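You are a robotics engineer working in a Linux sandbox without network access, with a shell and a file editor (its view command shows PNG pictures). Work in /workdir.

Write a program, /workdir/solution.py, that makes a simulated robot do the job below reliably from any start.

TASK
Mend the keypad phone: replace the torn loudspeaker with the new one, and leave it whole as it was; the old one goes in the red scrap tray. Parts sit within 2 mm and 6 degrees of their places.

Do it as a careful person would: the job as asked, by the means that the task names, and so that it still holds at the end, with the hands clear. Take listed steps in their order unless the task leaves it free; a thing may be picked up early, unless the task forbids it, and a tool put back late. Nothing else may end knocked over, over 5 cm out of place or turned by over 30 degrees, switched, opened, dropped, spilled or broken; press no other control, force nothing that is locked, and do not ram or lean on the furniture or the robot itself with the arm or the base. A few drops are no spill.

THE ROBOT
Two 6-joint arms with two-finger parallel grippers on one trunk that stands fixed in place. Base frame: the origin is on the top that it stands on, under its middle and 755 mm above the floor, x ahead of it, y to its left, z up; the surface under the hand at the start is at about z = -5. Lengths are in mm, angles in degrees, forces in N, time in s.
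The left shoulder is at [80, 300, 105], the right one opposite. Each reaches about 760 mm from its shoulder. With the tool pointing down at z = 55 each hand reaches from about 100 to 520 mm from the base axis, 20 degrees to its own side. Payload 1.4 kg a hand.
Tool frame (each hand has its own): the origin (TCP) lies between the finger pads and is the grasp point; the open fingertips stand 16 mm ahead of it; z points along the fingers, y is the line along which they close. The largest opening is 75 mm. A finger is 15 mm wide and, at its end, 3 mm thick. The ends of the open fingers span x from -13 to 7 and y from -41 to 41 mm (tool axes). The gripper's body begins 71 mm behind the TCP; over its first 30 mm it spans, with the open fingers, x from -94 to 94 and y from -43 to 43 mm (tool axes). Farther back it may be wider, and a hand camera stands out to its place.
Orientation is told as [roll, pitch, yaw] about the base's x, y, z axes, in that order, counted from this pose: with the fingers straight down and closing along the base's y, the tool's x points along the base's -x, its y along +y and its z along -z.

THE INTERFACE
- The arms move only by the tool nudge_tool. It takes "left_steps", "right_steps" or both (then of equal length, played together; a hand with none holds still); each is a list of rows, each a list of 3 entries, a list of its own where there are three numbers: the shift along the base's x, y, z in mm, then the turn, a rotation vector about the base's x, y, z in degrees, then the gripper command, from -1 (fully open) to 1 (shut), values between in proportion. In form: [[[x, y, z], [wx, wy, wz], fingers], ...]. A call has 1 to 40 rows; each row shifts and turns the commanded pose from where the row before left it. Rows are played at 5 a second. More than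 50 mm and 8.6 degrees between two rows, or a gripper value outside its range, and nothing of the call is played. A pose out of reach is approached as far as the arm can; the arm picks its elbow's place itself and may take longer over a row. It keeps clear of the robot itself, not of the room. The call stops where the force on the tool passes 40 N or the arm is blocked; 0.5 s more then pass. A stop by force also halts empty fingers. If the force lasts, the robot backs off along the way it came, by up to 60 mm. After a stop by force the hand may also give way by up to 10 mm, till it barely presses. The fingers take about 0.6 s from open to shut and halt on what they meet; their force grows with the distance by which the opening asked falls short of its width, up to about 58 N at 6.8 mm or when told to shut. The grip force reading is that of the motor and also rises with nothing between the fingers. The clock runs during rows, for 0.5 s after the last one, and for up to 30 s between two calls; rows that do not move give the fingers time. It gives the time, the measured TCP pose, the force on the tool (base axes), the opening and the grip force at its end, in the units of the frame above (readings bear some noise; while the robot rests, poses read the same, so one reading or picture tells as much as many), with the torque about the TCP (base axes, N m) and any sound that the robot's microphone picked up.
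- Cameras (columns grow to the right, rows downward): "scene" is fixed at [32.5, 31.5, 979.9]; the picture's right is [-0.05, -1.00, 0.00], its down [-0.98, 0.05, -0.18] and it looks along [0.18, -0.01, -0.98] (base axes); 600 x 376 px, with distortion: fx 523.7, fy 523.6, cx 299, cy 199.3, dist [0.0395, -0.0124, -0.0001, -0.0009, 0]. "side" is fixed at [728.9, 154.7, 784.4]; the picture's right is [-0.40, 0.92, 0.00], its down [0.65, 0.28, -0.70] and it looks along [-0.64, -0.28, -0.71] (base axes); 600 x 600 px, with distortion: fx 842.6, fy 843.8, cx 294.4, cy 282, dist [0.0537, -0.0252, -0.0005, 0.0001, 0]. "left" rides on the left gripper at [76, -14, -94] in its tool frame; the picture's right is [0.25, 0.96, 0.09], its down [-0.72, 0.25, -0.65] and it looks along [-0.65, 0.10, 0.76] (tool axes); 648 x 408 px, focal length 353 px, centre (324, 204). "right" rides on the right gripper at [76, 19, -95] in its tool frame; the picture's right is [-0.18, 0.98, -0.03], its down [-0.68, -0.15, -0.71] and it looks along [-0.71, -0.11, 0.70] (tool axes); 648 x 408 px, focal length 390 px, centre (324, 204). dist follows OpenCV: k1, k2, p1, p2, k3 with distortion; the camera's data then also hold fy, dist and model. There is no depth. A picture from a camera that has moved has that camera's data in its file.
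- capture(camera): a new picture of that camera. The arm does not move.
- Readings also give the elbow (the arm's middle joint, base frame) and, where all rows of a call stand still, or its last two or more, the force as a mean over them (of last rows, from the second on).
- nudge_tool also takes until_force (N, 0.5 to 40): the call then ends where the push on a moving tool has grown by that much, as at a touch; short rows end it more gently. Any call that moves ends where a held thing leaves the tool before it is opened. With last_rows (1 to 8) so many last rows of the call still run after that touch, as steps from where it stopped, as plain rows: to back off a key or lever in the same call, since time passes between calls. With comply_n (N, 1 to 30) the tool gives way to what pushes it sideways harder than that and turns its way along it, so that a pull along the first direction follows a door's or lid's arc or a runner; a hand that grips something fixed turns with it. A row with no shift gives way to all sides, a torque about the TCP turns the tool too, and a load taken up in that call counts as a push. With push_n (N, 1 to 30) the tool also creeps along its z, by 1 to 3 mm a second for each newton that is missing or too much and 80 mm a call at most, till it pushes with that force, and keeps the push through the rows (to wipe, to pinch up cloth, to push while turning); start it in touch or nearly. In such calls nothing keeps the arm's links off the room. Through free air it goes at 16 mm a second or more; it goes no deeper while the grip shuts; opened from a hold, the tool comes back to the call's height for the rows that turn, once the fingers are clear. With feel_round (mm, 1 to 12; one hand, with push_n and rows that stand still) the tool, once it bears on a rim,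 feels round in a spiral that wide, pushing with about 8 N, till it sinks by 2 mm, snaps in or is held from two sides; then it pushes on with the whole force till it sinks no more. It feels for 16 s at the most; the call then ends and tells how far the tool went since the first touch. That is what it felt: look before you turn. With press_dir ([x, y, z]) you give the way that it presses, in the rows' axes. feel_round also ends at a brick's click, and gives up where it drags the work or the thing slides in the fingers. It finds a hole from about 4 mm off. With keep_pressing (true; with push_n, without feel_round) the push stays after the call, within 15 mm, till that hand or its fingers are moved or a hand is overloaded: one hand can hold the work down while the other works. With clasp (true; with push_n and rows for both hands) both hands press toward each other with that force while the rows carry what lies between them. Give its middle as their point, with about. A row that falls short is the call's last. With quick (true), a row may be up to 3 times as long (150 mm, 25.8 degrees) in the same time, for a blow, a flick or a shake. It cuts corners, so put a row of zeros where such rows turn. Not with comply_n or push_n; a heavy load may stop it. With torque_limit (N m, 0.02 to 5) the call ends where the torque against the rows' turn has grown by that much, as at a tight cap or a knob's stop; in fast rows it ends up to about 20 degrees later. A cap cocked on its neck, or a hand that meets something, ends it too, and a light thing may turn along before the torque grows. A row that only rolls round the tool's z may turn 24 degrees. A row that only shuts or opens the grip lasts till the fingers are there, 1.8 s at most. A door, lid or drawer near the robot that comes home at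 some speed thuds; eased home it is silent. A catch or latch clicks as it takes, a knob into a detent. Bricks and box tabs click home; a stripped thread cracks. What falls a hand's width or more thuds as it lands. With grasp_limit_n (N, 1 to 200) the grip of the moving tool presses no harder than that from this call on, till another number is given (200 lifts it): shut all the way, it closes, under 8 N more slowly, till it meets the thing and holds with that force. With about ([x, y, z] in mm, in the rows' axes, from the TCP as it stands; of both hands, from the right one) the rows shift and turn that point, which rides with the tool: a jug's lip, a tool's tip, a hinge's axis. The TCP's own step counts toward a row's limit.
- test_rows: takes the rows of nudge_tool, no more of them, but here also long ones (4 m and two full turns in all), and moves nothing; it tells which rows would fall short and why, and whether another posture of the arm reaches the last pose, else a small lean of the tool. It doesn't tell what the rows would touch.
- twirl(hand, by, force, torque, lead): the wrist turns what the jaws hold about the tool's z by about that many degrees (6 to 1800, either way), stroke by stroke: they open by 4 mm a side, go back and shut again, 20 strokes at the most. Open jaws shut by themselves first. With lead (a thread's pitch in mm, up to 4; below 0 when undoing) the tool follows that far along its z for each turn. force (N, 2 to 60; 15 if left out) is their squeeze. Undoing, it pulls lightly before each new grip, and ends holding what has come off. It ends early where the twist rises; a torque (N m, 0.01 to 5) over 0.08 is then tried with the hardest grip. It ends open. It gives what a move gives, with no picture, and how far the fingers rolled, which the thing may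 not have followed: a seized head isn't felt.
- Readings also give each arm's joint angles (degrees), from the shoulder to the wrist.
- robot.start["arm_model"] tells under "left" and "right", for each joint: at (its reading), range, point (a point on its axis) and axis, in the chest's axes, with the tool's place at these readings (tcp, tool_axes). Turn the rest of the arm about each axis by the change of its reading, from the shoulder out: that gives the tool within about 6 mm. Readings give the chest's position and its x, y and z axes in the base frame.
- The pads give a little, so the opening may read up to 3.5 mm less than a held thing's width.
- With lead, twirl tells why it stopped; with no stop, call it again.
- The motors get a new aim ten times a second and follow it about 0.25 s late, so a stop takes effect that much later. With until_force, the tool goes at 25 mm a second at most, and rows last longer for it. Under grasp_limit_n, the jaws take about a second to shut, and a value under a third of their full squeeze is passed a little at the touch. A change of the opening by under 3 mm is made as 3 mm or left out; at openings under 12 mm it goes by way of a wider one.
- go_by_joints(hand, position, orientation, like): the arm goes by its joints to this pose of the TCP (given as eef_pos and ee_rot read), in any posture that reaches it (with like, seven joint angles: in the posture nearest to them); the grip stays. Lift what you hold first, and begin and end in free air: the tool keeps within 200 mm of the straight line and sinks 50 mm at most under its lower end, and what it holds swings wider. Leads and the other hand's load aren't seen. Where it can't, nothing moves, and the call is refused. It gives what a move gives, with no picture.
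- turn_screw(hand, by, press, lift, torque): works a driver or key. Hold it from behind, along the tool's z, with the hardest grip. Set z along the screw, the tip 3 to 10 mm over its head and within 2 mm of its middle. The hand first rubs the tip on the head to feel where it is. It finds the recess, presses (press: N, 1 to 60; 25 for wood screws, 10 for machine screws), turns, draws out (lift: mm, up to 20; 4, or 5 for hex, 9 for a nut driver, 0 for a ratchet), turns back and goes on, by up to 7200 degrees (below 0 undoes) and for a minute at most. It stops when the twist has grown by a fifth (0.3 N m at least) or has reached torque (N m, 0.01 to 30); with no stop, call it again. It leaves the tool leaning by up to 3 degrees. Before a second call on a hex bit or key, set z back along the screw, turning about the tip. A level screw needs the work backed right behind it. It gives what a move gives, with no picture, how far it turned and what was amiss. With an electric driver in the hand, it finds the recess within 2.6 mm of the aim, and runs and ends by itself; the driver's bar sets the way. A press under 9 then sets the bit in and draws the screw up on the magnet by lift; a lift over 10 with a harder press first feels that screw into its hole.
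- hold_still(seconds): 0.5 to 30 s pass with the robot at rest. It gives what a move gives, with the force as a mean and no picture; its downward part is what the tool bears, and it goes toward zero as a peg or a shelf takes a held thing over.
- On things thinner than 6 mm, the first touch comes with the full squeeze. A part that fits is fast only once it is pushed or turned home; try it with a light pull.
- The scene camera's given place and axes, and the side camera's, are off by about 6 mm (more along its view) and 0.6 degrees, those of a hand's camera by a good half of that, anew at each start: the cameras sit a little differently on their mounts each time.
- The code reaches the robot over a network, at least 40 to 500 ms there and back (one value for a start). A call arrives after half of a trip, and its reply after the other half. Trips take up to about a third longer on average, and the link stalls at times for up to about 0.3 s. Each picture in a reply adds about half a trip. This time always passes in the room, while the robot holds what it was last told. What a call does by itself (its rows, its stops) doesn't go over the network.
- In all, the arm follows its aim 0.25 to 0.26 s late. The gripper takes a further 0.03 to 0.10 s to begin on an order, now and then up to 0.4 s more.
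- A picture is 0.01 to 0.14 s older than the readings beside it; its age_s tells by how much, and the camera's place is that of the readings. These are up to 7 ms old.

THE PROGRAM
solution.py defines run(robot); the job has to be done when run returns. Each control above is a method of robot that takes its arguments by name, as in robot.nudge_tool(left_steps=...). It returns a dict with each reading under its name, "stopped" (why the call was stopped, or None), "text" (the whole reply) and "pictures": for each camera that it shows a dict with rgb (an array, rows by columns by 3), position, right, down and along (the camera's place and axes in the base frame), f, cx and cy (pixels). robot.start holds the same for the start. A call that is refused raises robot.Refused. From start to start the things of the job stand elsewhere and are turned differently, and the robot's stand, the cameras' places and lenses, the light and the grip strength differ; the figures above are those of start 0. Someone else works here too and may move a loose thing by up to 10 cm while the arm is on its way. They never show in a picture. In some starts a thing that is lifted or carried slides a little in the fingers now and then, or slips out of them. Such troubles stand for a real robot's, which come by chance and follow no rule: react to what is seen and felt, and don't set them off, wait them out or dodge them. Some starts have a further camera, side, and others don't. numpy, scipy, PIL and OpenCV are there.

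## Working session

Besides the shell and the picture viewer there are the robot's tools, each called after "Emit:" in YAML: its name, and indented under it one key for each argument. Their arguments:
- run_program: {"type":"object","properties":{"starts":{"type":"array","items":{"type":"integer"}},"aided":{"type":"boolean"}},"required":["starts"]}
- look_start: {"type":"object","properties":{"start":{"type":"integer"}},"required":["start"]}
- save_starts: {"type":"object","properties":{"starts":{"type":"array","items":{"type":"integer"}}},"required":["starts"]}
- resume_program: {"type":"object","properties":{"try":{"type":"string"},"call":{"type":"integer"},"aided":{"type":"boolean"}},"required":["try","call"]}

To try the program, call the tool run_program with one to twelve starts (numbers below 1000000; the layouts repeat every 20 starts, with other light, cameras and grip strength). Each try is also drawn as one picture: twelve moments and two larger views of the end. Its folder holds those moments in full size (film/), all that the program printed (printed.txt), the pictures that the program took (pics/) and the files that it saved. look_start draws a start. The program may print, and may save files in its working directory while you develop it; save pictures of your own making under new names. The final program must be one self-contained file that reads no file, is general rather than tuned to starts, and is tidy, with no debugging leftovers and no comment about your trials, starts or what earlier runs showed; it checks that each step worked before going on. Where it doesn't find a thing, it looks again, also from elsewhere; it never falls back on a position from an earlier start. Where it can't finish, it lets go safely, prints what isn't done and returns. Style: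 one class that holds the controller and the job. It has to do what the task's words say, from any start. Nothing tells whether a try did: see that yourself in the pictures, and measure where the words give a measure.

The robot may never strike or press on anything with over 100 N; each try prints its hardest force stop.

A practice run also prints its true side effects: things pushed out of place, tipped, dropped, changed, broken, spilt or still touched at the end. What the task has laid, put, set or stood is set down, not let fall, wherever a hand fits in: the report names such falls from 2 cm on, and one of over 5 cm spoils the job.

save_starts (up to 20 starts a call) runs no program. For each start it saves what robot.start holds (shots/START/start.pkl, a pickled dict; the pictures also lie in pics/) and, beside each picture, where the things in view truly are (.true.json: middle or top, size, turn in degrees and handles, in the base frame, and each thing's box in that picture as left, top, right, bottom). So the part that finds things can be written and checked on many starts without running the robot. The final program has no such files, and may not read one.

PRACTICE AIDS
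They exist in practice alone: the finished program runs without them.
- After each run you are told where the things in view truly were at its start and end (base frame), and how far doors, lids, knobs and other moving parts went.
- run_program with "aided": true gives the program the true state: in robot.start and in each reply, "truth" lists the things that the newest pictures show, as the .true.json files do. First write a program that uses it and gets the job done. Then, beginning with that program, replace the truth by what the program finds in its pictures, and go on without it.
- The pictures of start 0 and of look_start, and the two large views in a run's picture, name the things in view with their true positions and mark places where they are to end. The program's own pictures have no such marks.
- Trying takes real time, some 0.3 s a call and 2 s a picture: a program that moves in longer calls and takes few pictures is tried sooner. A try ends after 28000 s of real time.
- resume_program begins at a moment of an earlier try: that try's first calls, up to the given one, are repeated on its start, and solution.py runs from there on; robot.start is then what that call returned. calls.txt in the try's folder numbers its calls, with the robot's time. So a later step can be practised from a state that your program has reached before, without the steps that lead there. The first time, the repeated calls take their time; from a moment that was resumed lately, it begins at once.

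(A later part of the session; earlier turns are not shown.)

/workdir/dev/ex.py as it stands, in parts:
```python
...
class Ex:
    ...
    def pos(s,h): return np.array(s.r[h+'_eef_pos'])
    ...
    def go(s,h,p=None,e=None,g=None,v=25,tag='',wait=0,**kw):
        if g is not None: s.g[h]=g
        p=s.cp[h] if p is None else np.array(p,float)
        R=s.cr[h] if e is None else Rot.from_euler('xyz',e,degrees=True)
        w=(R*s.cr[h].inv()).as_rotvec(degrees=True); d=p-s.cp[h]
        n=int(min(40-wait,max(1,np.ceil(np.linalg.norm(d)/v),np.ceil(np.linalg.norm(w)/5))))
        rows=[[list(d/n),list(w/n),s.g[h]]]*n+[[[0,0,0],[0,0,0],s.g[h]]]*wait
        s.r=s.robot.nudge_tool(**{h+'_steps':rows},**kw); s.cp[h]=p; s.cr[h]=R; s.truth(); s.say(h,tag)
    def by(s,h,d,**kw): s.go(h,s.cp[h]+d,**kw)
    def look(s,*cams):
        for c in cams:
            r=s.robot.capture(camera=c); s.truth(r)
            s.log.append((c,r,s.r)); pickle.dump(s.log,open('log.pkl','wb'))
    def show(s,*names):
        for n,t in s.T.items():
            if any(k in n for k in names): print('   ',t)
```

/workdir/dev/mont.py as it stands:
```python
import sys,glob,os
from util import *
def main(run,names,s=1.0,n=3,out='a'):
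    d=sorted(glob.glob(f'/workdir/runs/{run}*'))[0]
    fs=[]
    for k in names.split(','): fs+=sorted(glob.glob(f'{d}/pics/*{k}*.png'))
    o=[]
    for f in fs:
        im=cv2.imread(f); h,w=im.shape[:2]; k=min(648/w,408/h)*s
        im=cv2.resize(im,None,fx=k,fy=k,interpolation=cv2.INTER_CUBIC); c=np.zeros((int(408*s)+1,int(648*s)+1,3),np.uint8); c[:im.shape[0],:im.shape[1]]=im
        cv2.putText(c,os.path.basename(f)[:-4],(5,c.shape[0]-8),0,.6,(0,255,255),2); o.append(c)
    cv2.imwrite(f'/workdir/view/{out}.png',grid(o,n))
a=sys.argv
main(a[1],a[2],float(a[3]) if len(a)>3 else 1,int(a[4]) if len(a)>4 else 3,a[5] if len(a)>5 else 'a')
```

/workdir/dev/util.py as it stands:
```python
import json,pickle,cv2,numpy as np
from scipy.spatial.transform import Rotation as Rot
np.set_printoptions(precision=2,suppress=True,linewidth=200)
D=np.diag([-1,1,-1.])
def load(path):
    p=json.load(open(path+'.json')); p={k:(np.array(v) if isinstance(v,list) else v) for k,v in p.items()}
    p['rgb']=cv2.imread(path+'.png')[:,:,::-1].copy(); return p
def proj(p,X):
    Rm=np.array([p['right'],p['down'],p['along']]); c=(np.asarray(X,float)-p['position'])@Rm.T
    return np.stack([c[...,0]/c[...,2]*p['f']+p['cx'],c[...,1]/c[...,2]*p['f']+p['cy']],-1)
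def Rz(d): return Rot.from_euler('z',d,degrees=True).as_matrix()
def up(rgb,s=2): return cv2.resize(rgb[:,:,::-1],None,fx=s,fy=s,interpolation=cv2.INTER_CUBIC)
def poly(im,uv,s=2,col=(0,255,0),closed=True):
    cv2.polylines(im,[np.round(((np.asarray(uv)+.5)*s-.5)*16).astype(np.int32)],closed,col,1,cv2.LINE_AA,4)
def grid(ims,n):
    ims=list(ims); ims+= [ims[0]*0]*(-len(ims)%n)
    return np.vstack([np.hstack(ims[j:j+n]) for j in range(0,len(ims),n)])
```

View /workdir/view/a.png

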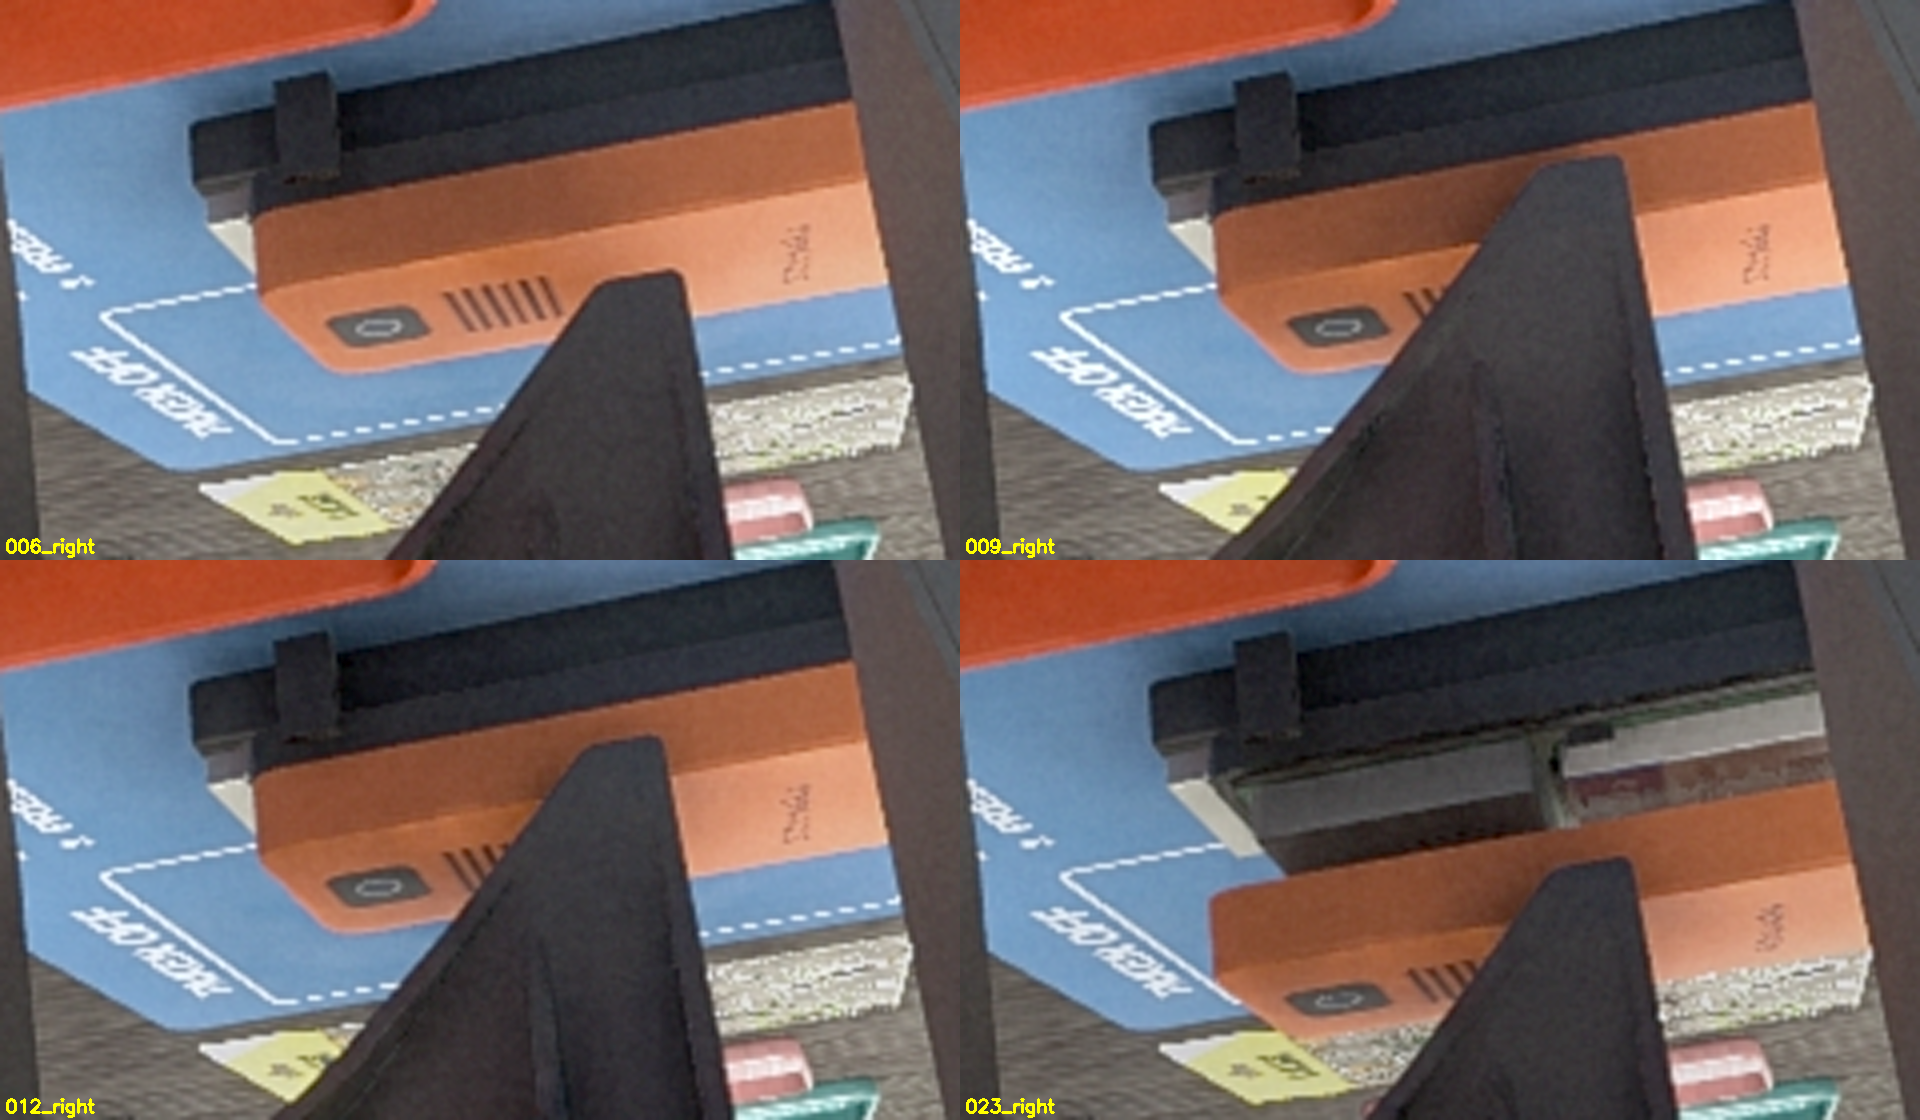

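Emit:
resume_program:
  try: "005_start0"
  call: 19
  aided: true

```text
start 0: the program ran to its end; ended at 48 s after 18 calls; force stops 0; side effects: keypad cover is still touched; picture: runs/006_start0/film.png
truly, at the start (base frame, mm): new loudspeaker middle [205.0, -163.0, 11.0], turned -94.0 degrees; phone body middle [257.0, -40.0, 21.0], turned -94.0 degrees; back cover middle [257.0, -40.0, 28.0], turned -94.0 degrees; red scrap tray top [301.0, -170.0, 5.0], turned -94.0 degrees; parcel scale tare button middle [475.0, -275.0, 14.0], slid to -0.0 (shut 0.0, open 2.0); bare phone case middle [332.0, 355.0, 1.0], turned -90.0 degrees; empty yellow-topped sleeve middle [316.0, 244.0, -4.0]; sponge middle [256.0, -308.0, 11.0]; scrap tray middle [301.0, -170.0, 12.0], turned -94.0 degrees; sealer time dial middle [421.0, 482.0, 29.0], turned to -45.0 degrees (shut -45.0, open 45.0); parcel scale middle [575.0, -295.0, 4.0], turned -134.0 degrees; bare phone case middle [308.0, 465.0, 1.0], turned -96.0 degrees; curing lamp start key middle [518.0, -89.0, 58.0], slid to -0.0 (shut 0.0, open 2.0); sealer arm middle [579.0, 470.0, 147.0], turned to -20.0 degrees (shut -20.0, open 0.0); heat sealer middle [583.0, 382.0, 52.0], turned -94.0 degrees; print key middle [563.0, 93.0, 78.0], slid to -0.0 (shut 0.0, open 2.0)
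truly, at the end (base frame, mm): new loudspeaker middle [205.0, -163.0, 11.0], turned -94.0 degrees; phone battery middle [232.0, -38.0, 27.0], turned -94.0 degrees; phone body middle [257.0, -40.0, 21.0], turned -94.0 degrees; speaker shield middle [286.0, -42.0, 28.0], turned -94.0 degrees; back cover middle [259.0, 158.0, 125.0], turned -94.0 degrees; red scrap tray top [301.0, -170.0, 5.0], turned -94.0 degrees; repair board middle [296.0, -43.0, 7.0], turned -94.0 degrees; scrap tray middle [301.0, -170.0, 12.0], turned -94.0 degrees; empty yellow-topped sleeve middle [316.0, 244.0, -4.0]; curing lamp start key middle [518.0, -89.0, 58.0], slid to -0.0 (shut 0.0, open 2.0); bare phone case middle [332.0, 355.0, 1.0], turned -90.0 degrees; curing lamp drawer middle [550.0, -59.0, 8.0], slid to 0.0 (shut 0.0, open 175.0); sponge middle [256.0, -308.0, 11.0]; curing lamp middle [585.0, -62.0, 26.0], turned -94.0 degrees; parcel scale tare button middle [475.0, -275.0, 14.0], slid to -0.0 (shut 0.0, open 2.0); print key middle [563.0, 93.0, 78.0], slid to -0.0 (shut 0.0, open 2.0)
truly, parts that move: parcel scale tare button slides from 0 (shut) to 2 (open) mm: -0 at the start, -0 to -0 on the way, -0 at the end; sealer time dial turns from -45 (shut) to 45 (open) degrees: -45 at the start, -45 to -45 on the way, -45 at the end; curing lamp start key slides from 0 (shut) to 2 (open) mm: -0 at the start, -0 to -0 on the way, -0 at the end; sealer arm turns from -20 (shut) to 0 (open) degrees: -20 at the start, -20 to -20 on the way, -20 at the end; print key slides from 0 (shut) to 2 (open) mm: -0 at the start, -0 to -0 on the way, -0 at the end; curing lamp drawer slides from 0 (shut) to 175 (open) mm: 0 at the start, 0 to 0 on the way, 0 at the end; label printer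 lid turns from 0 (shut) to 105 (open) degrees: -0 at the start, -0 to -0 on the way, -0 at the end
--------------------------------------------------------------------------------------------------------------------------------------------------------------------------------------------------------------------------------------------------------------------------------------------------------------------------------------------------------------------------------------------------------------------------------------------------------------------------------------------------------------------------------------------------------------------------------------------------------------------------------------------------------------------------------------------------------------------------------------------------------------------------------------------------------------------------------------------------------------------------------------------------------------------------------------------------------------------------------------------------------------------------------------------------------------------------------------------------------------------------------------------------------------------------------------------------------------------------------------------------------------------------------------------------------------------------------------------------------------------------------------------------------------------------------------------------------------------------------------------------------------------------------------------------------------------------------------------------------------------------------------------------------------------------------------------------------------------------------------------------------------------------------------------------------------------------------------------------------------------------------------------------------------------------------------------------------------------------------------------------------------------------------------------------------------------------------------------------------------------------------------------------------------------------------------------------------------------------------------------------------------------------------------------------------------------------------------------------------------------------------------------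-------------------------------------------------------------------------------------------------------------------------------------------------------------------------------------------------------
```

```bash
cd /workdir; grep -v -- ---- runs/006_start0/printed.txt; ls runs/006_start0/pics/*.png | xargs -n1 basename | tr '\n' ' '; python3 dev/mont.py 006 _right 1.5 2
```

```text
 t 25.4 cmd [257.  -40.8 107.6] at [257.0, -40.1, 106.1] [0.4, 0.1, -3.9] F [-0.2, 1.4, -2.1] gap 50.3 26.1 None []
 t 28.9 cmd [257.  159.2 137.6] at [259.0, 159.5, 138.6] [0.4, -0.3, -3.9] F [6.6, -4.6, 2.2] gap 50.3 25.7 None []
 t 31.8 cmd [257.  159.2 137.6] at [256.7, 159.3, 142.1] [-50.1, -0.2, -3.9] F [-0.6, -0.7, 0.4] gap 50.3 25.9 None []
 t 33.1 cmd [ 257. -100.   88.] at [254.8, -103.2, 83.8] [0.5, -25.2, 86.0] F [-2.1, -3.7, -1.4] gap 74.9 0.1 None []
 t 34.8 cmd [257.   0.  88.] at [258.6, -3.6, 86.4] [-0.3, -45.1, 86.0] F [-2.6, -3.9, 0.3] gap 74.9 0.1 None []
 t 36.9 cmd [277. -60.  73.] at [276.1, -61.7, 70.8] [0.2, -15.5, 85.9] F [-4.2, -3.2, -1.3] gap 74.9 0.0 None []
 t 39.7 cmd [257.  159.2 137.6] at [257.4, 158.9, 141.2] [-0.5, -0.1, -4.0] F [-2.2, 2.5, -3.0] gap 50.3 25.5 None []
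 t 44.1 cmd [207. -40.  98.] at [206.2, -40.4, 93.6] [0.0, -0.1, -3.9] F [1.4, 1.4, -0.2] gap 74.9 0.0 None []
 t 45.4 cmd [267. -40.  63.] at [265.0, -42.4, 58.5] [0.0, -0.2, -4.0] F [-3.4, -2.4, 0.9] gap 74.9 0.2 None []
 t 47.6 cmd [287. -40.  63.] at [284.0, -41.9, 59.1] [0.3, 27.2, -3.8] F [-3.2, -0.8, 2.6] gap 74.9 0.1 None []
    {'name': 'new loudspeaker', 'centre': [205.0, -163.0, 11.0], 'size': [22.0, 22.0, 7.0], 'yaw': -94.0, 'tilt': 0, 'foot_top_z': [8.0, 15.0]}
    {'name': 'phone battery', 'centre': [232.0, -38.0, 27.0], 'size': [37.0, 52.0, 7.0], 'yaw': -94.0, 'tilt': 0, 'foot_top_z': [23.0, 31.0]}
    {'name': 'phone body', 'centre': [257.0, -40.0, 21.0], 'size': [50.0, 116.0, 14.0], 'yaw': -94.0, 'tilt': 0, 'foot_top_z': [14.0, 28.0]}
    {'name': 'speaker shield', 'centre': [286.0, -42.0, 28.0], 'size': [41.0, 47.0, 9.0], 'yaw': -94.0, 'tilt': 0, 'foot_top_z': [23.0, 32.0]}
    {'name': 'back cover', 'centre': [259.0, 158.0, 125.0], 'size': [50.0, 116.0, 14.0], 'yaw': -94.0, 'tilt': 1, 'foot_top_z': [117.0, 132.0]}
024_right.png 026_left.png 029_scene.png 032_right.png 035_right.png 037_right.png 041_right.png 043_right.png 045_right.png 
```

View /workdir/view/a.png

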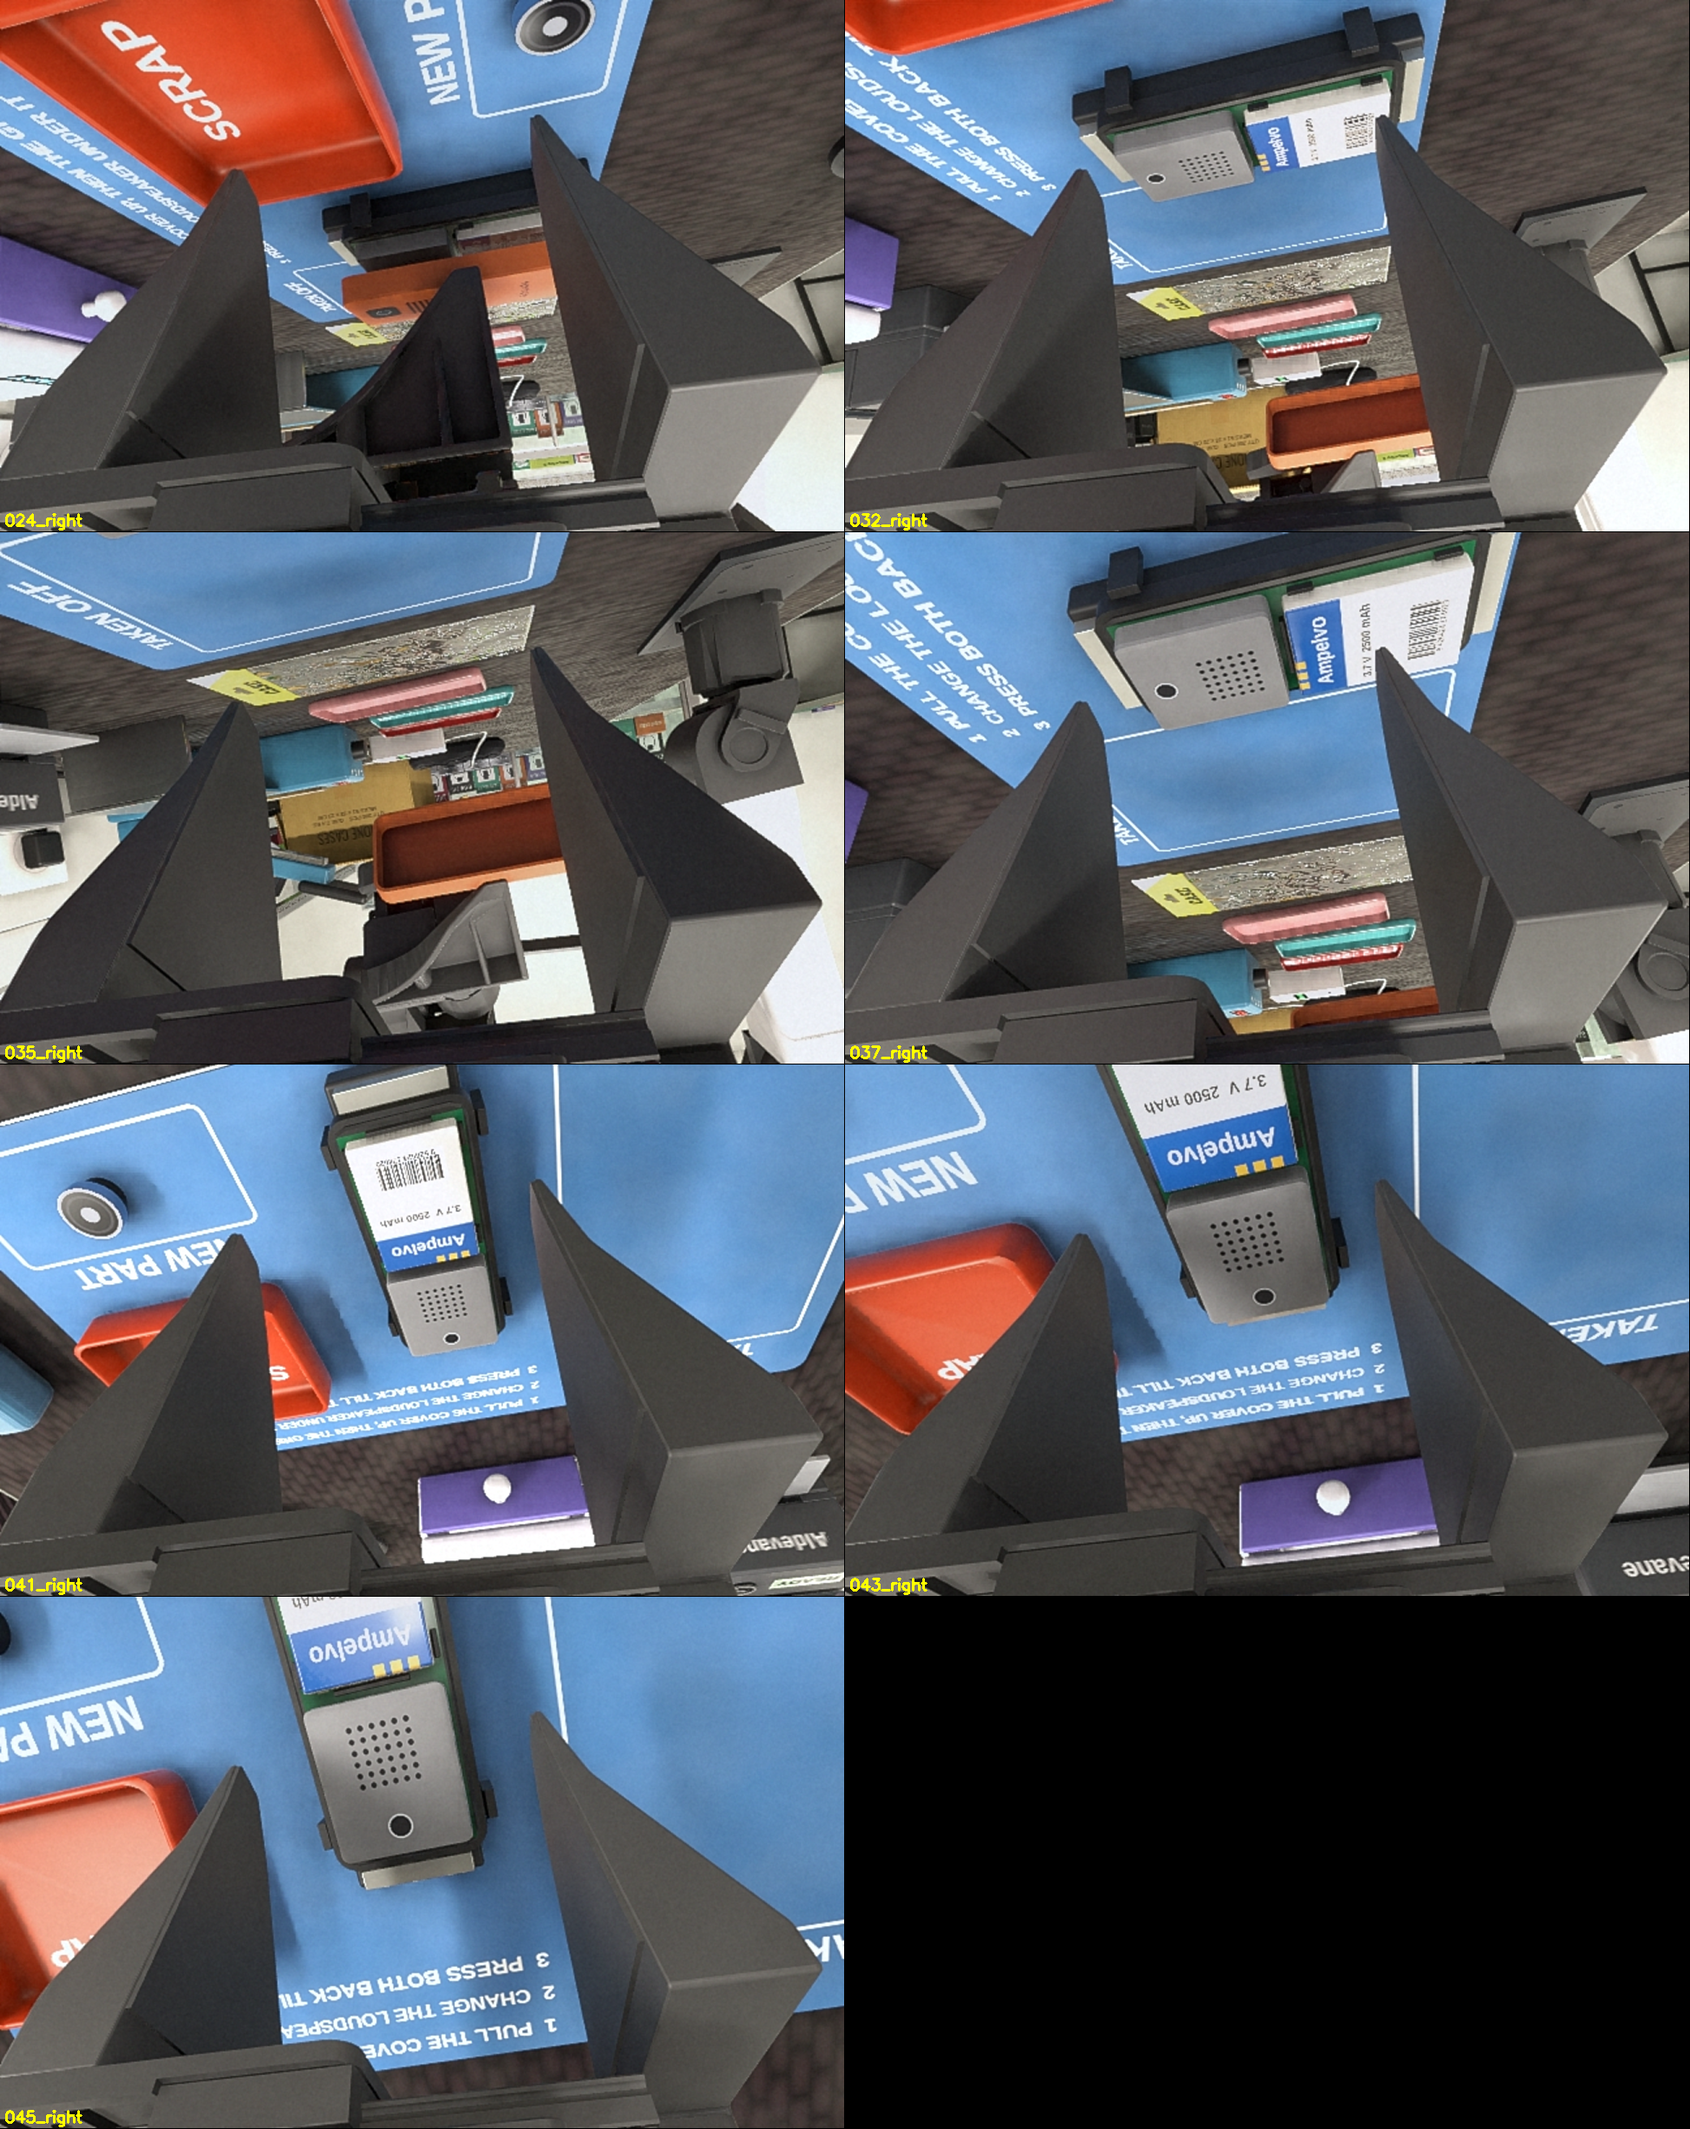

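```bash
cd /workdir; tail -3 runs/006_start0/calls.txt; cat > solution.py <<'EOF'
import sys; sys.path.insert(0,'/workdir/dev')
from ex import *
def run(robot):
    sys.stdout=open('out.txt','w',buffering=1)
    e=Ex(robot)
    c=np.array([286,-42,32.]); yaw=-4
    h='right'
    e.go(h,c+[0,0,45],[0,0,yaw]); e.go(h,g=.5,wait=2); e.look(h)
    e.go(h,g=1,wait=2); e.look(h)
    e.go(h,c+[0,0,32],v=5)
    for k in range(11): e.by(h,[0,0,-2],wait=2)
    z=e.pos(h)[2]; e.look(h)
    e.go(h,c+[0,0,40],v=5); e.go(h,g=-.5,wait=2)
    e.go(h,[c[0],c[1],z-6],v=3,wait=2); e.look(h)
    e.go(h,g=1,grasp_limit_n=25,wait=5); e.look(h)
    for k in range(6):
        e.by(h,[0,0,3],wait=2); print([e.T[n]['centre'] for n in ('speaker shield','phone body')])
    e.by(h,[0,0,25],v=10); e.look(h)
    e.by(h,[50,0,0],v=10); e.look(h)
    e.go(h,[330,90,z+30],v=15); e.go(h,[330,90,z-6-22-4],v=5,wait=2); e.show('shield'); e.look(h)
    e.go(h,g=-1,wait=2); e.by(h,[0,0,60]); e.look(h)
    e.go(h,c+[-40,0,50]); e.look(h)
    e.go(h,c+[-10,0,25]); e.look(h)
    e.go(h,c+[0,0,25],[0,35,yaw]); e.look(h)
    e.go(h,c+[0,-20,45],[0,-15,90+yaw]); e.go(h,c+[0,-5,25],[0,-20,90+yaw]); e.look(h)
    e.show('cover','shield','speaker','phone b','batt')
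EOF
```

```text
35 45.5 s capture
36 47.6 s nudge_tool
37 47.6 s capture
```

Emit:
resume_program:
  try: "006_start0"
  call: 37
  aided: true

```text
start 0: the program ran to its end; ended at 103 s after 49 calls; force stops 0; side effects: keypad cover is still touched; picture: runs/007_start0/film.png
truly, at the start (base frame, mm): new loudspeaker middle [205.0, -163.0, 11.0], turned -94.0 degrees; phone body middle [257.0, -40.0, 21.0], turned -94.0 degrees; back cover middle [257.0, -40.0, 28.0], turned -94.0 degrees; red scrap tray top [301.0, -170.0, 5.0], turned -94.0 degrees; parcel scale tare button middle [475.0, -275.0, 14.0], slid to -0.0 (shut 0.0, open 2.0); bare phone case middle [332.0, 355.0, 1.0], turned -90.0 degrees; empty yellow-topped sleeve middle [316.0, 244.0, -4.0]; sponge middle [256.0, -308.0, 11.0]; scrap tray middle [301.0, -170.0, 12.0], turned -94.0 degrees; sealer time dial middle [421.0, 482.0, 29.0], turned to -45.0 degrees (shut -45.0, open 45.0); parcel scale middle [575.0, -295.0, 4.0], turned -134.0 degrees; bare phone case middle [308.0, 465.0, 1.0], turned -96.0 degrees; curing lamp start key middle [518.0, -89.0, 58.0], slid to -0.0 (shut 0.0, open 2.0); sealer arm middle [579.0, 470.0, 147.0], turned to -20.0 degrees (shut -20.0, open 0.0); heat sealer middle [583.0, 382.0, 52.0], turned -94.0 degrees; print key middle [563.0, 93.0, 78.0], slid to -0.0 (shut 0.0, open 2.0)
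truly, at the end (base frame, mm): new loudspeaker middle [205.0, -163.0, 11.0], turned -94.0 degrees; phone battery middle [232.0, -38.0, 27.0], turned -94.0 degrees; phone body middle [257.0, -40.0, 21.0], turned -94.0 degrees; speaker shield middle [333.0, 38.0, 5.0], turned -96.0 degrees; back cover middle [259.0, 158.0, 125.0], turned -95.0 degrees; torn loudspeaker middle [278.0, -42.0, 26.0], turned -94.0 degrees; red scrap tray top [301.0, -170.0, 5.0], turned -94.0 degrees; repair board middle [296.0, -43.0, 7.0], turned -94.0 degrees; scrap tray middle [301.0, -170.0, 12.0], turned -94.0 degrees; empty yellow-topped sleeve middle [316.0, 244.0, -4.0]; sponge middle [256.0, -308.0, 11.0]; curing lamp start key middle [518.0, -89.0, 58.0], slid to -0.0 (shut 0.0, open 2.0); bare phone case middle [332.0, 355.0, 1.0], turned -90.0 degrees; parcel scale tare button middle [475.0, -275.0, 14.0], slid to -0.0 (shut 0.0, open 2.0); curing lamp drawer middle [550.0, -59.0, 8.0], slid to 0.0 (shut 0.0, open 175.0); curing lamp middle [585.0, -62.0, 26.0], turned -94.0 degrees
truly, parts that move: parcel scale tare button slides from 0 (shut) to 2 (open) mm: -0 at the start, -0 to -0 on the way, -0 at the end; sealer time dial turns from -45 (shut) to 45 (open) degrees: -45 at the start, -45 to -45 on the way, -45 at the end; curing lamp start key slides from 0 (shut) to 2 (open) mm: -0 at the start, -0 to -0 on the way, -0 at the end; sealer arm turns from -20 (shut) to 0 (open) degrees: -20 at the start, -20 to -20 on the way, -20 at the end; print key slides from 0 (shut) to 2 (open) mm: -0 at the start, -0 to -0 on the way, -0 at the end; curing lamp drawer slides from 0 (shut) to 175 (open) mm: 0 at the start, 0 to 0 on the way, 0 at the end; label printer lid turns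 from 0 (shut) to 105 (open) degrees: -0 at the start, -0 to -0 on the way, -0 at the end
```

```bash
cd /workdir; cat runs/007_start0/out.txt; ls runs/007_start0/pics/*.png | xargs -n1 basename | tr '\n' ' '
```

```text
 t 49.4 cmd [286. -42.  77.] at [285.9, -41.3, 74.9] [0.3, 0.6, -4.1] F [2.1, 1.7, 0.3] gap 74.9 0.0 None []
 t 51.0 cmd [286. -42.  77.] at [286.2, -41.9, 74.9] [0.0, 0.5, -4.2] F [0.8, 0.2, 0.0] gap 18.7 0.0 None []
 t 52.5 cmd [286. -42.  77.] at [286.1, -42.0, 75.3] [0.0, 0.6, -4.2] F [-1.4, -1.6, -1.4] gap 0.0 44.1 None []
 t 53.8 cmd [286. -42.  64.] at [286.6, -41.3, 64.8] [0.4, 0.2, -4.1] F [-0.3, 0.0, 0.5] gap 0.0 44.4 None []
 t 54.9 cmd [286. -42.  62.] at [286.1, -41.8, 62.6] [0.4, 0.2, -4.2] F [-0.3, -0.3, 0.8] gap 0.0 44.6 None []
 t 56.1 cmd [286. -42.  60.] at [286.8, -41.7, 60.8] [0.5, 0.1, -4.2] F [-0.4, 0.2, 1.3] gap 0.0 44.2 None []
 t 57.2 cmd [286. -42.  58.] at [285.3, -42.7, 58.1] [0.3, 0.3, -4.2] F [0.4, 0.9, 1.6] gap 0.0 44.7 None []
 t 58.4 cmd [286. -42.  56.] at [285.6, -42.5, 57.2] [0.4, 0.2, -4.2] F [0.1, 0.3, 0.3] gap 0.0 44.0 None []
 t 59.6 cmd [286. -42.  54.] at [286.0, -42.3, 56.7] [0.4, 0.1, -4.2] F [0.0, 1.1, 0.9] gap 0.0 44.3 None []
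 t 60.7 cmd [286. -42.  52.] at [285.9, -42.4, 54.3] [0.5, 0.1, -4.2] F [0.2, 0.1, 0.4] gap 0.0 44.6 None []
 t 61.9 cmd [286. -42.  50.] at [286.2, -42.1, 51.8] [0.4, 0.2, -4.2] F [-0.3, -0.8, -0.5] gap 0.0 44.9 None []
 t 63.1 cmd [286. -42.  48.] at [286.3, -41.5, 50.1] [0.5, 0.1, -4.2] F [0.8, -0.3, 0.4] gap 0.0 44.9 None []
 t 64.2 cmd [286. -42.  46.] at [286.0, -41.4, 48.8] [0.5, 0.1, -4.2] F [0.3, -0.1, 2.2] gap 0.0 44.5 None []
 t 65.4 cmd [286. -42.  44.] at [286.1, -41.3, 48.7] [0.5, 0.1, -4.2] F [1.1, 1.0, 2.7] gap 0.0 44.7 None []
 t 66.6 cmd [286. -42.  42.] at [285.9, -41.2, 48.7] [0.5, 0.1, -4.1] F [0.7, -0.7, 1.9] gap 0.0 44.2 None []
 t 68.4 cmd [286. -42.  72.] at [286.0, -41.2, 69.1] [-0.1, 0.7, -4.1] F [0.0, -0.1, -1.5] gap 0.0 44.1 None []
 t 70.0 cmd [286. -42.  72.] at [285.9, -41.0, 71.3] [0.2, 0.4, -4.2] F [0.4, 0.5, 0.4] gap 56.6 0.2 None []
 t 73.0 cmd [286.  -42.   42.7] at [286.3, -41.0, 44.6] [0.5, 0.1, -4.2] F [1.2, 0.0, 0.7] gap 56.6 0.0 None []
 t 75.7 cmd [286.  -42.   42.7] at [286.1, -41.6, 42.1] [0.0, 0.2, -4.2] F [1.7, 1.0, 0.9] gap 41.0 20.7 None []
 t 77.0 cmd [286.  -42.   45.7] at [285.7, -41.6, 42.2] [0.0, 0.3, -4.2] F [-0.4, -1.6, -2.0] gap 41.0 20.6 None []
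[[286.0, -42.0, 28.0], [257.0, -40.0, 21.0]]
 t 78.3 cmd [286.  -42.   48.7] at [286.5, -42.6, 42.4] [0.1, 0.3, -4.1] F [1.5, 3.1, -1.6] gap 41.0 23.1 None []
[[286.0, -42.0, 28.0], [257.0, -40.0, 21.0]]
 t 79.5 cmd [286.  -42.   51.7] at [285.7, -43.2, 43.0] [-0.1, 0.5, -3.9] F [-1.7, -5.1, 6.2] gap 41.0 22.7 None ['heard: pop']
[[285.0, -43.0, 29.0], [257.0, -40.0, 21.0]]
 t 80.6 cmd [286.  -42.   54.7] at [286.3, -42.3, 50.5] [0.1, 0.3, -3.9] F [0.5, 0.3, -0.5] gap 41.0 22.4 None []
[[286.0, -42.0, 36.0], [257.0, -40.0, 21.0]]
 t 81.8 cmd [286.  -42.   57.7] at [285.5, -43.1, 53.2] [-0.2, 0.6, -4.0] F [1.0, 0.5, -1.0] gap 41.0 22.8 None []
[[285.0, -43.0, 39.0], [257.0, -40.0, 21.0]]
 t 83.0 cmd [286.  -42.   60.7] at [284.4, -43.8, 55.7] [-0.2, 0.6, -4.0] F [0.2, -1.0, -1.2] gap 41.0 21.9 None []
[[284.0, -44.0, 41.0], [257.0, -40.0, 21.0]]
 t 84.1 cmd [286.  -42.   85.7] at [286.9, -42.9, 82.3] [0.0, 0.4, -4.0] F [0.1, -0.2, -1.8] gap 41.0 22.5 None []
 t 86.0 cmd [336.  -42.   85.7] at [333.5, -41.0, 84.9] [0.4, 0.0, -4.2] F [-4.0, -3.0, -3.0] gap 41.0 22.7 None []
 t 88.1 cmd [330.   90.   78.7] at [332.8, 39.4, 81.4] [0.6, -0.1, -4.0] F [6.4, 6.0, 2.6] gap 40.6 21.0 None []
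 t 89.1 cmd [330.   90.   16.7] at [332.4, 38.9, 77.3] [0.4, 0.1, -4.0] F [2.6, 1.8, 1.6] gap 40.6 20.6 None []
    {'name': 'speaker shield', 'centre': [334.0, 38.0, 60.0], 'size': [41.0, 47.0, 9.0], 'yaw': -96.0, 'tilt': 2, 'foot_top_z': [55.0, 65.0]}
 t 90.6 cmd [330.   90.   16.7] at [331.5, 38.5, 75.5] [0.2, 0.2, -3.9] F [2.7, 2.1, 1.4] gap 74.5 0.1 None []
 t 91.5 cmd [330.   90.   76.7] at [331.0, 38.2, 99.0] [0.6, -0.1, -3.9] F [-6.0, -6.7, -3.0] gap 74.5 0.1 None []
 t 93.6 cmd [246. -42.  82.] at [247.4, -89.9, 101.3] [0.1, 0.2, -4.1] F [2.8, 3.3, 1.3] gap 74.5 0.1 None []
 t 94.7 cmd [276. -42.  57.] at [276.1, -92.1, 77.3] [0.1, 0.2, -4.1] F [-4.2, -1.8, -0.8] gap 74.5 0.0 None []
 t 96.7 cmd [286. -42.  57.] at [282.2, -92.8, 74.9] [0.7, 27.3, -4.2] F [-2.6, -0.4, -1.5] gap 74.5 0.1 None []
 t 101.6 cmd [286. -62.  77.] at [281.5, -114.8, 94.9] [1.1, -21.7, 85.4] F [2.0, 2.5, 1.8] gap 74.5 0.0 None []
 t 102.6 cmd [286. -47.  57.] at [281.5, -100.6, 76.3] [0.7, -26.7, 85.8] F [1.8, 0.2, 0.6] gap 74.5 0.1 None []
    {'name': 'new loudspeaker', 'centre': [205.0, -163.0, 11.0], 'size': [22.0, 22.0, 7.0], 'yaw': -94.0, 'tilt': 0, 'foot_top_z': [8.0, 15.0]}
    {'name': 'phone battery', 'centre': [232.0, -38.0, 27.0], 'size': [37.0, 52.0, 7.0], 'yaw': -94.0, 'tilt': 0, 'foot_top_z': [23.0, 31.0]}
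    {'name': 'phone body', 'centre': [257.0, -40.0, 21.0], 'size': [50.0, 116.0, 14.0], 'yaw': -94.0, 'tilt': 0, 'foot_top_z': [14.0, 28.0]}
    {'name': 'speaker shield', 'centre': [333.0, 38.0, 5.0], 'size': [41.0, 47.0, 9.0], 'yaw': -96.0, 'tilt': 0, 'foot_top_z': [1.0, 10.0]}
    {'name': 'back cover', 'centre': [259.0, 158.0, 125.0], 'size': [50.0, 116.0, 14.0], 'yaw': -95.0, 'tilt': 1, 'foot_top_z': [117.0, 132.0]}
    {'name': 'torn loudspeaker', 'centre': [278.0, -42.0, 26.0], 'size': [22.0, 22.0, 7.0], 'yaw': -94.0, 'tilt': 0, 'foot_top_z': [23.0, 30.0]}
047_right.png 051_right.png 053_right.png 069_right.png 074_right.png 076_right.png 086_right.png 088_right.png 091_right.png 095_right.png 097_right.png 100_right.png 102_right.png 106_right.png 
```

```bash
cd /workdir; tail -1 runs/007_start0/calls.txt; cat > solution.py <<'EOF'
import sys; sys.path.insert(0,'/workdir/dev')
from ex import *
def run(robot):
    sys.stdout=open('out.txt','w',buffering=1)
    e=Ex(robot)
    c=np.array([286,-42,32.]); yaw=-4
    e.by('left',[0,120,0])
    h='right'
    e.go(h,c+[0,-5,35],[0,-15,90+yaw]); e.look(h)
    e.go(h,c+[-40,0,50],[0,0,yaw]); e.look(h)
    e.go(h,c+[-10,0,25]); e.look(h)
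    e.go(h,c+[0,0,25],[0,30,yaw]); e.look(h)
    e.go(h,[205,-163,90],[0,0,yaw]); e.look(h)
    e.go(h,[200,-163,35],[0,0,yaw]); e.look(h)
    e.go(h,[180,-163,40],[0,-20,yaw]); e.look(h)
    e.go(h,[205,-163,90],[0,0,yaw])
    e.go(h,[278,-42,70],g=.1); e.look(h)
    e.go(h,[278,-42,41],v=4,wait=2); e.look(h)
    e.go(h,g=1,grasp_limit_n=15,wait=5); e.look(h)
    for k in range(5):
        e.by(h,[0,0,3],wait=2); print([e.T[n]['centre'] for n in ('torn loudspeaker','phone body')])
    e.by(h,[0,0,30],v=10); e.look(h)
    e.go(h,[301,-170,80],v=15); e.go(h,[301,-170,24],v=6,wait=2); e.look(h); e.show('torn')
    e.go(h,g=.1,wait=2); e.by(h,[0,0,60]); e.look(h)
    e.go(h,c+[-10,0,40],g=-1); e.go(h,c+[-10,0,22]); e.look(h)
    e.go(h,c+[0,0,25],[0,30,yaw]); e.look(h)
    e.go(h,c+[0,-5,35],[0,-15,90+yaw]); e.look(h)
    e.show('cover','shield','speaker','phone b','batt')
EOF
```

```text
86 102.6 s capture
```

Emit:
resume_program:
  try: "007_start0"
  call: 86
  aided: true

```text
start 0: the program ran to its end; ended at 152 s after 42 calls; force stops 0; side effects: keypad cover is still touched; picture: runs/008_start0/film.png
truly, at the start (base frame, mm): new loudspeaker middle [205.0, -163.0, 11.0], turned -94.0 degrees; phone body middle [257.0, -40.0, 21.0], turned -94.0 degrees; back cover middle [257.0, -40.0, 28.0], turned -94.0 degrees; red scrap tray top [301.0, -170.0, 5.0], turned -94.0 degrees; parcel scale tare button middle [475.0, -275.0, 14.0], slid to -0.0 (shut 0.0, open 2.0); bare phone case middle [332.0, 355.0, 1.0], turned -90.0 degrees; empty yellow-topped sleeve middle [316.0, 244.0, -4.0]; sponge middle [256.0, -308.0, 11.0]; scrap tray middle [301.0, -170.0, 12.0], turned -94.0 degrees; sealer time dial middle [421.0, 482.0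, 29.0], turned to -45.0 degrees (shut -45.0, open 45.0); parcel scale middle [575.0, -295.0, 4.0], turned -134.0 degrees; bare phone case middle [308.0, 465.0, 1.0], turned -96.0 degrees; curing lamp start key middle [518.0, -89.0, 58.0], slid to -0.0 (shut 0.0, open 2.0); sealer arm middle [579.0, 470.0, 147.0], turned to -20.0 degrees (shut -20.0, open 0.0); heat sealer middle [583.0, 382.0, 52.0], turned -94.0 degrees; print key middle [563.0, 93.0, 78.0], slid to -0.0 (shut 0.0, open 2.0)
truly, at the end (base frame, mm): new loudspeaker middle [205.0, -163.0, 11.0], turned -94.0 degrees; phone battery middle [232.0, -38.0, 27.0], turned -94.0 degrees; phone body middle [257.0, -40.0, 21.0], turned -94.0 degrees; speaker shield middle [332.0, 38.0, 5.0], turned -95.0 degrees; back cover middle [260.0, 279.0, 124.0], turned -95.0 degrees; repair board middle [296.0, -43.0, 7.0], turned -94.0 degrees; scrap tray middle [301.0, -170.0, 12.0], turned -94.0 degrees; empty yellow-topped sleeve middle [316.0, 244.0, -4.0]; bare phone case middle [332.0, 355.0, 1.0], turned -90.0 degrees; curing lamp start key middle [518.0, -89.0, 58.0], slid to -0.0 (shut 0.0, open 2.0); bare phone case middle [308.0, 465.0, 1.0], turned -96.0 degrees; sponge middle [256.0, -308.0, 11.0]; curing lamp drawer middle [550.0, -59.0, 8.0], slid to 0.0 (shut 0.0, open 175.0); sealer time dial middle [421.0, 482.0, 29.0], turned to -45.0 degrees (shut -45.0, open 45.0); parcel scale tare button middle [475.0, -275.0, 14.0], slid to -0.0 (shut 0.0, open 2.0); curing lamp middle [585.0, -62.0, 26.0], turned -94.0 degrees
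truly, parts that move: parcel scale tare button slides from 0 (shut) to 2 (open) mm: -0 at the start, -0 to -0 on the way, -0 at the end; sealer time dial turns from -45 (shut) to 45 (open) degrees: -45 at the start, -45 to -45 on the way, -45 at the end; curing lamp start key slides from 0 (shut) to 2 (open) mm: -0 at the start, -0 to -0 on the way, -0 at the end; sealer arm turns from -20 (shut) to 0 (open) degrees: -20 at the start, -20 to -20 on the way, -20 at the end; print key slides from 0 (shut) to 2 (open) mm: -0 at the start, -0 to -0 on the way, -0 at the end; curing lamp drawer slides from 0 (shut) to 175 (open) mm: 0 at the start, 0 to 0 on the way, 0 at the end; label printer lid turns from 0 (shut) to 105 (open) degrees: -0 at the start, -0 to -0 on the way, -0 at the end
```

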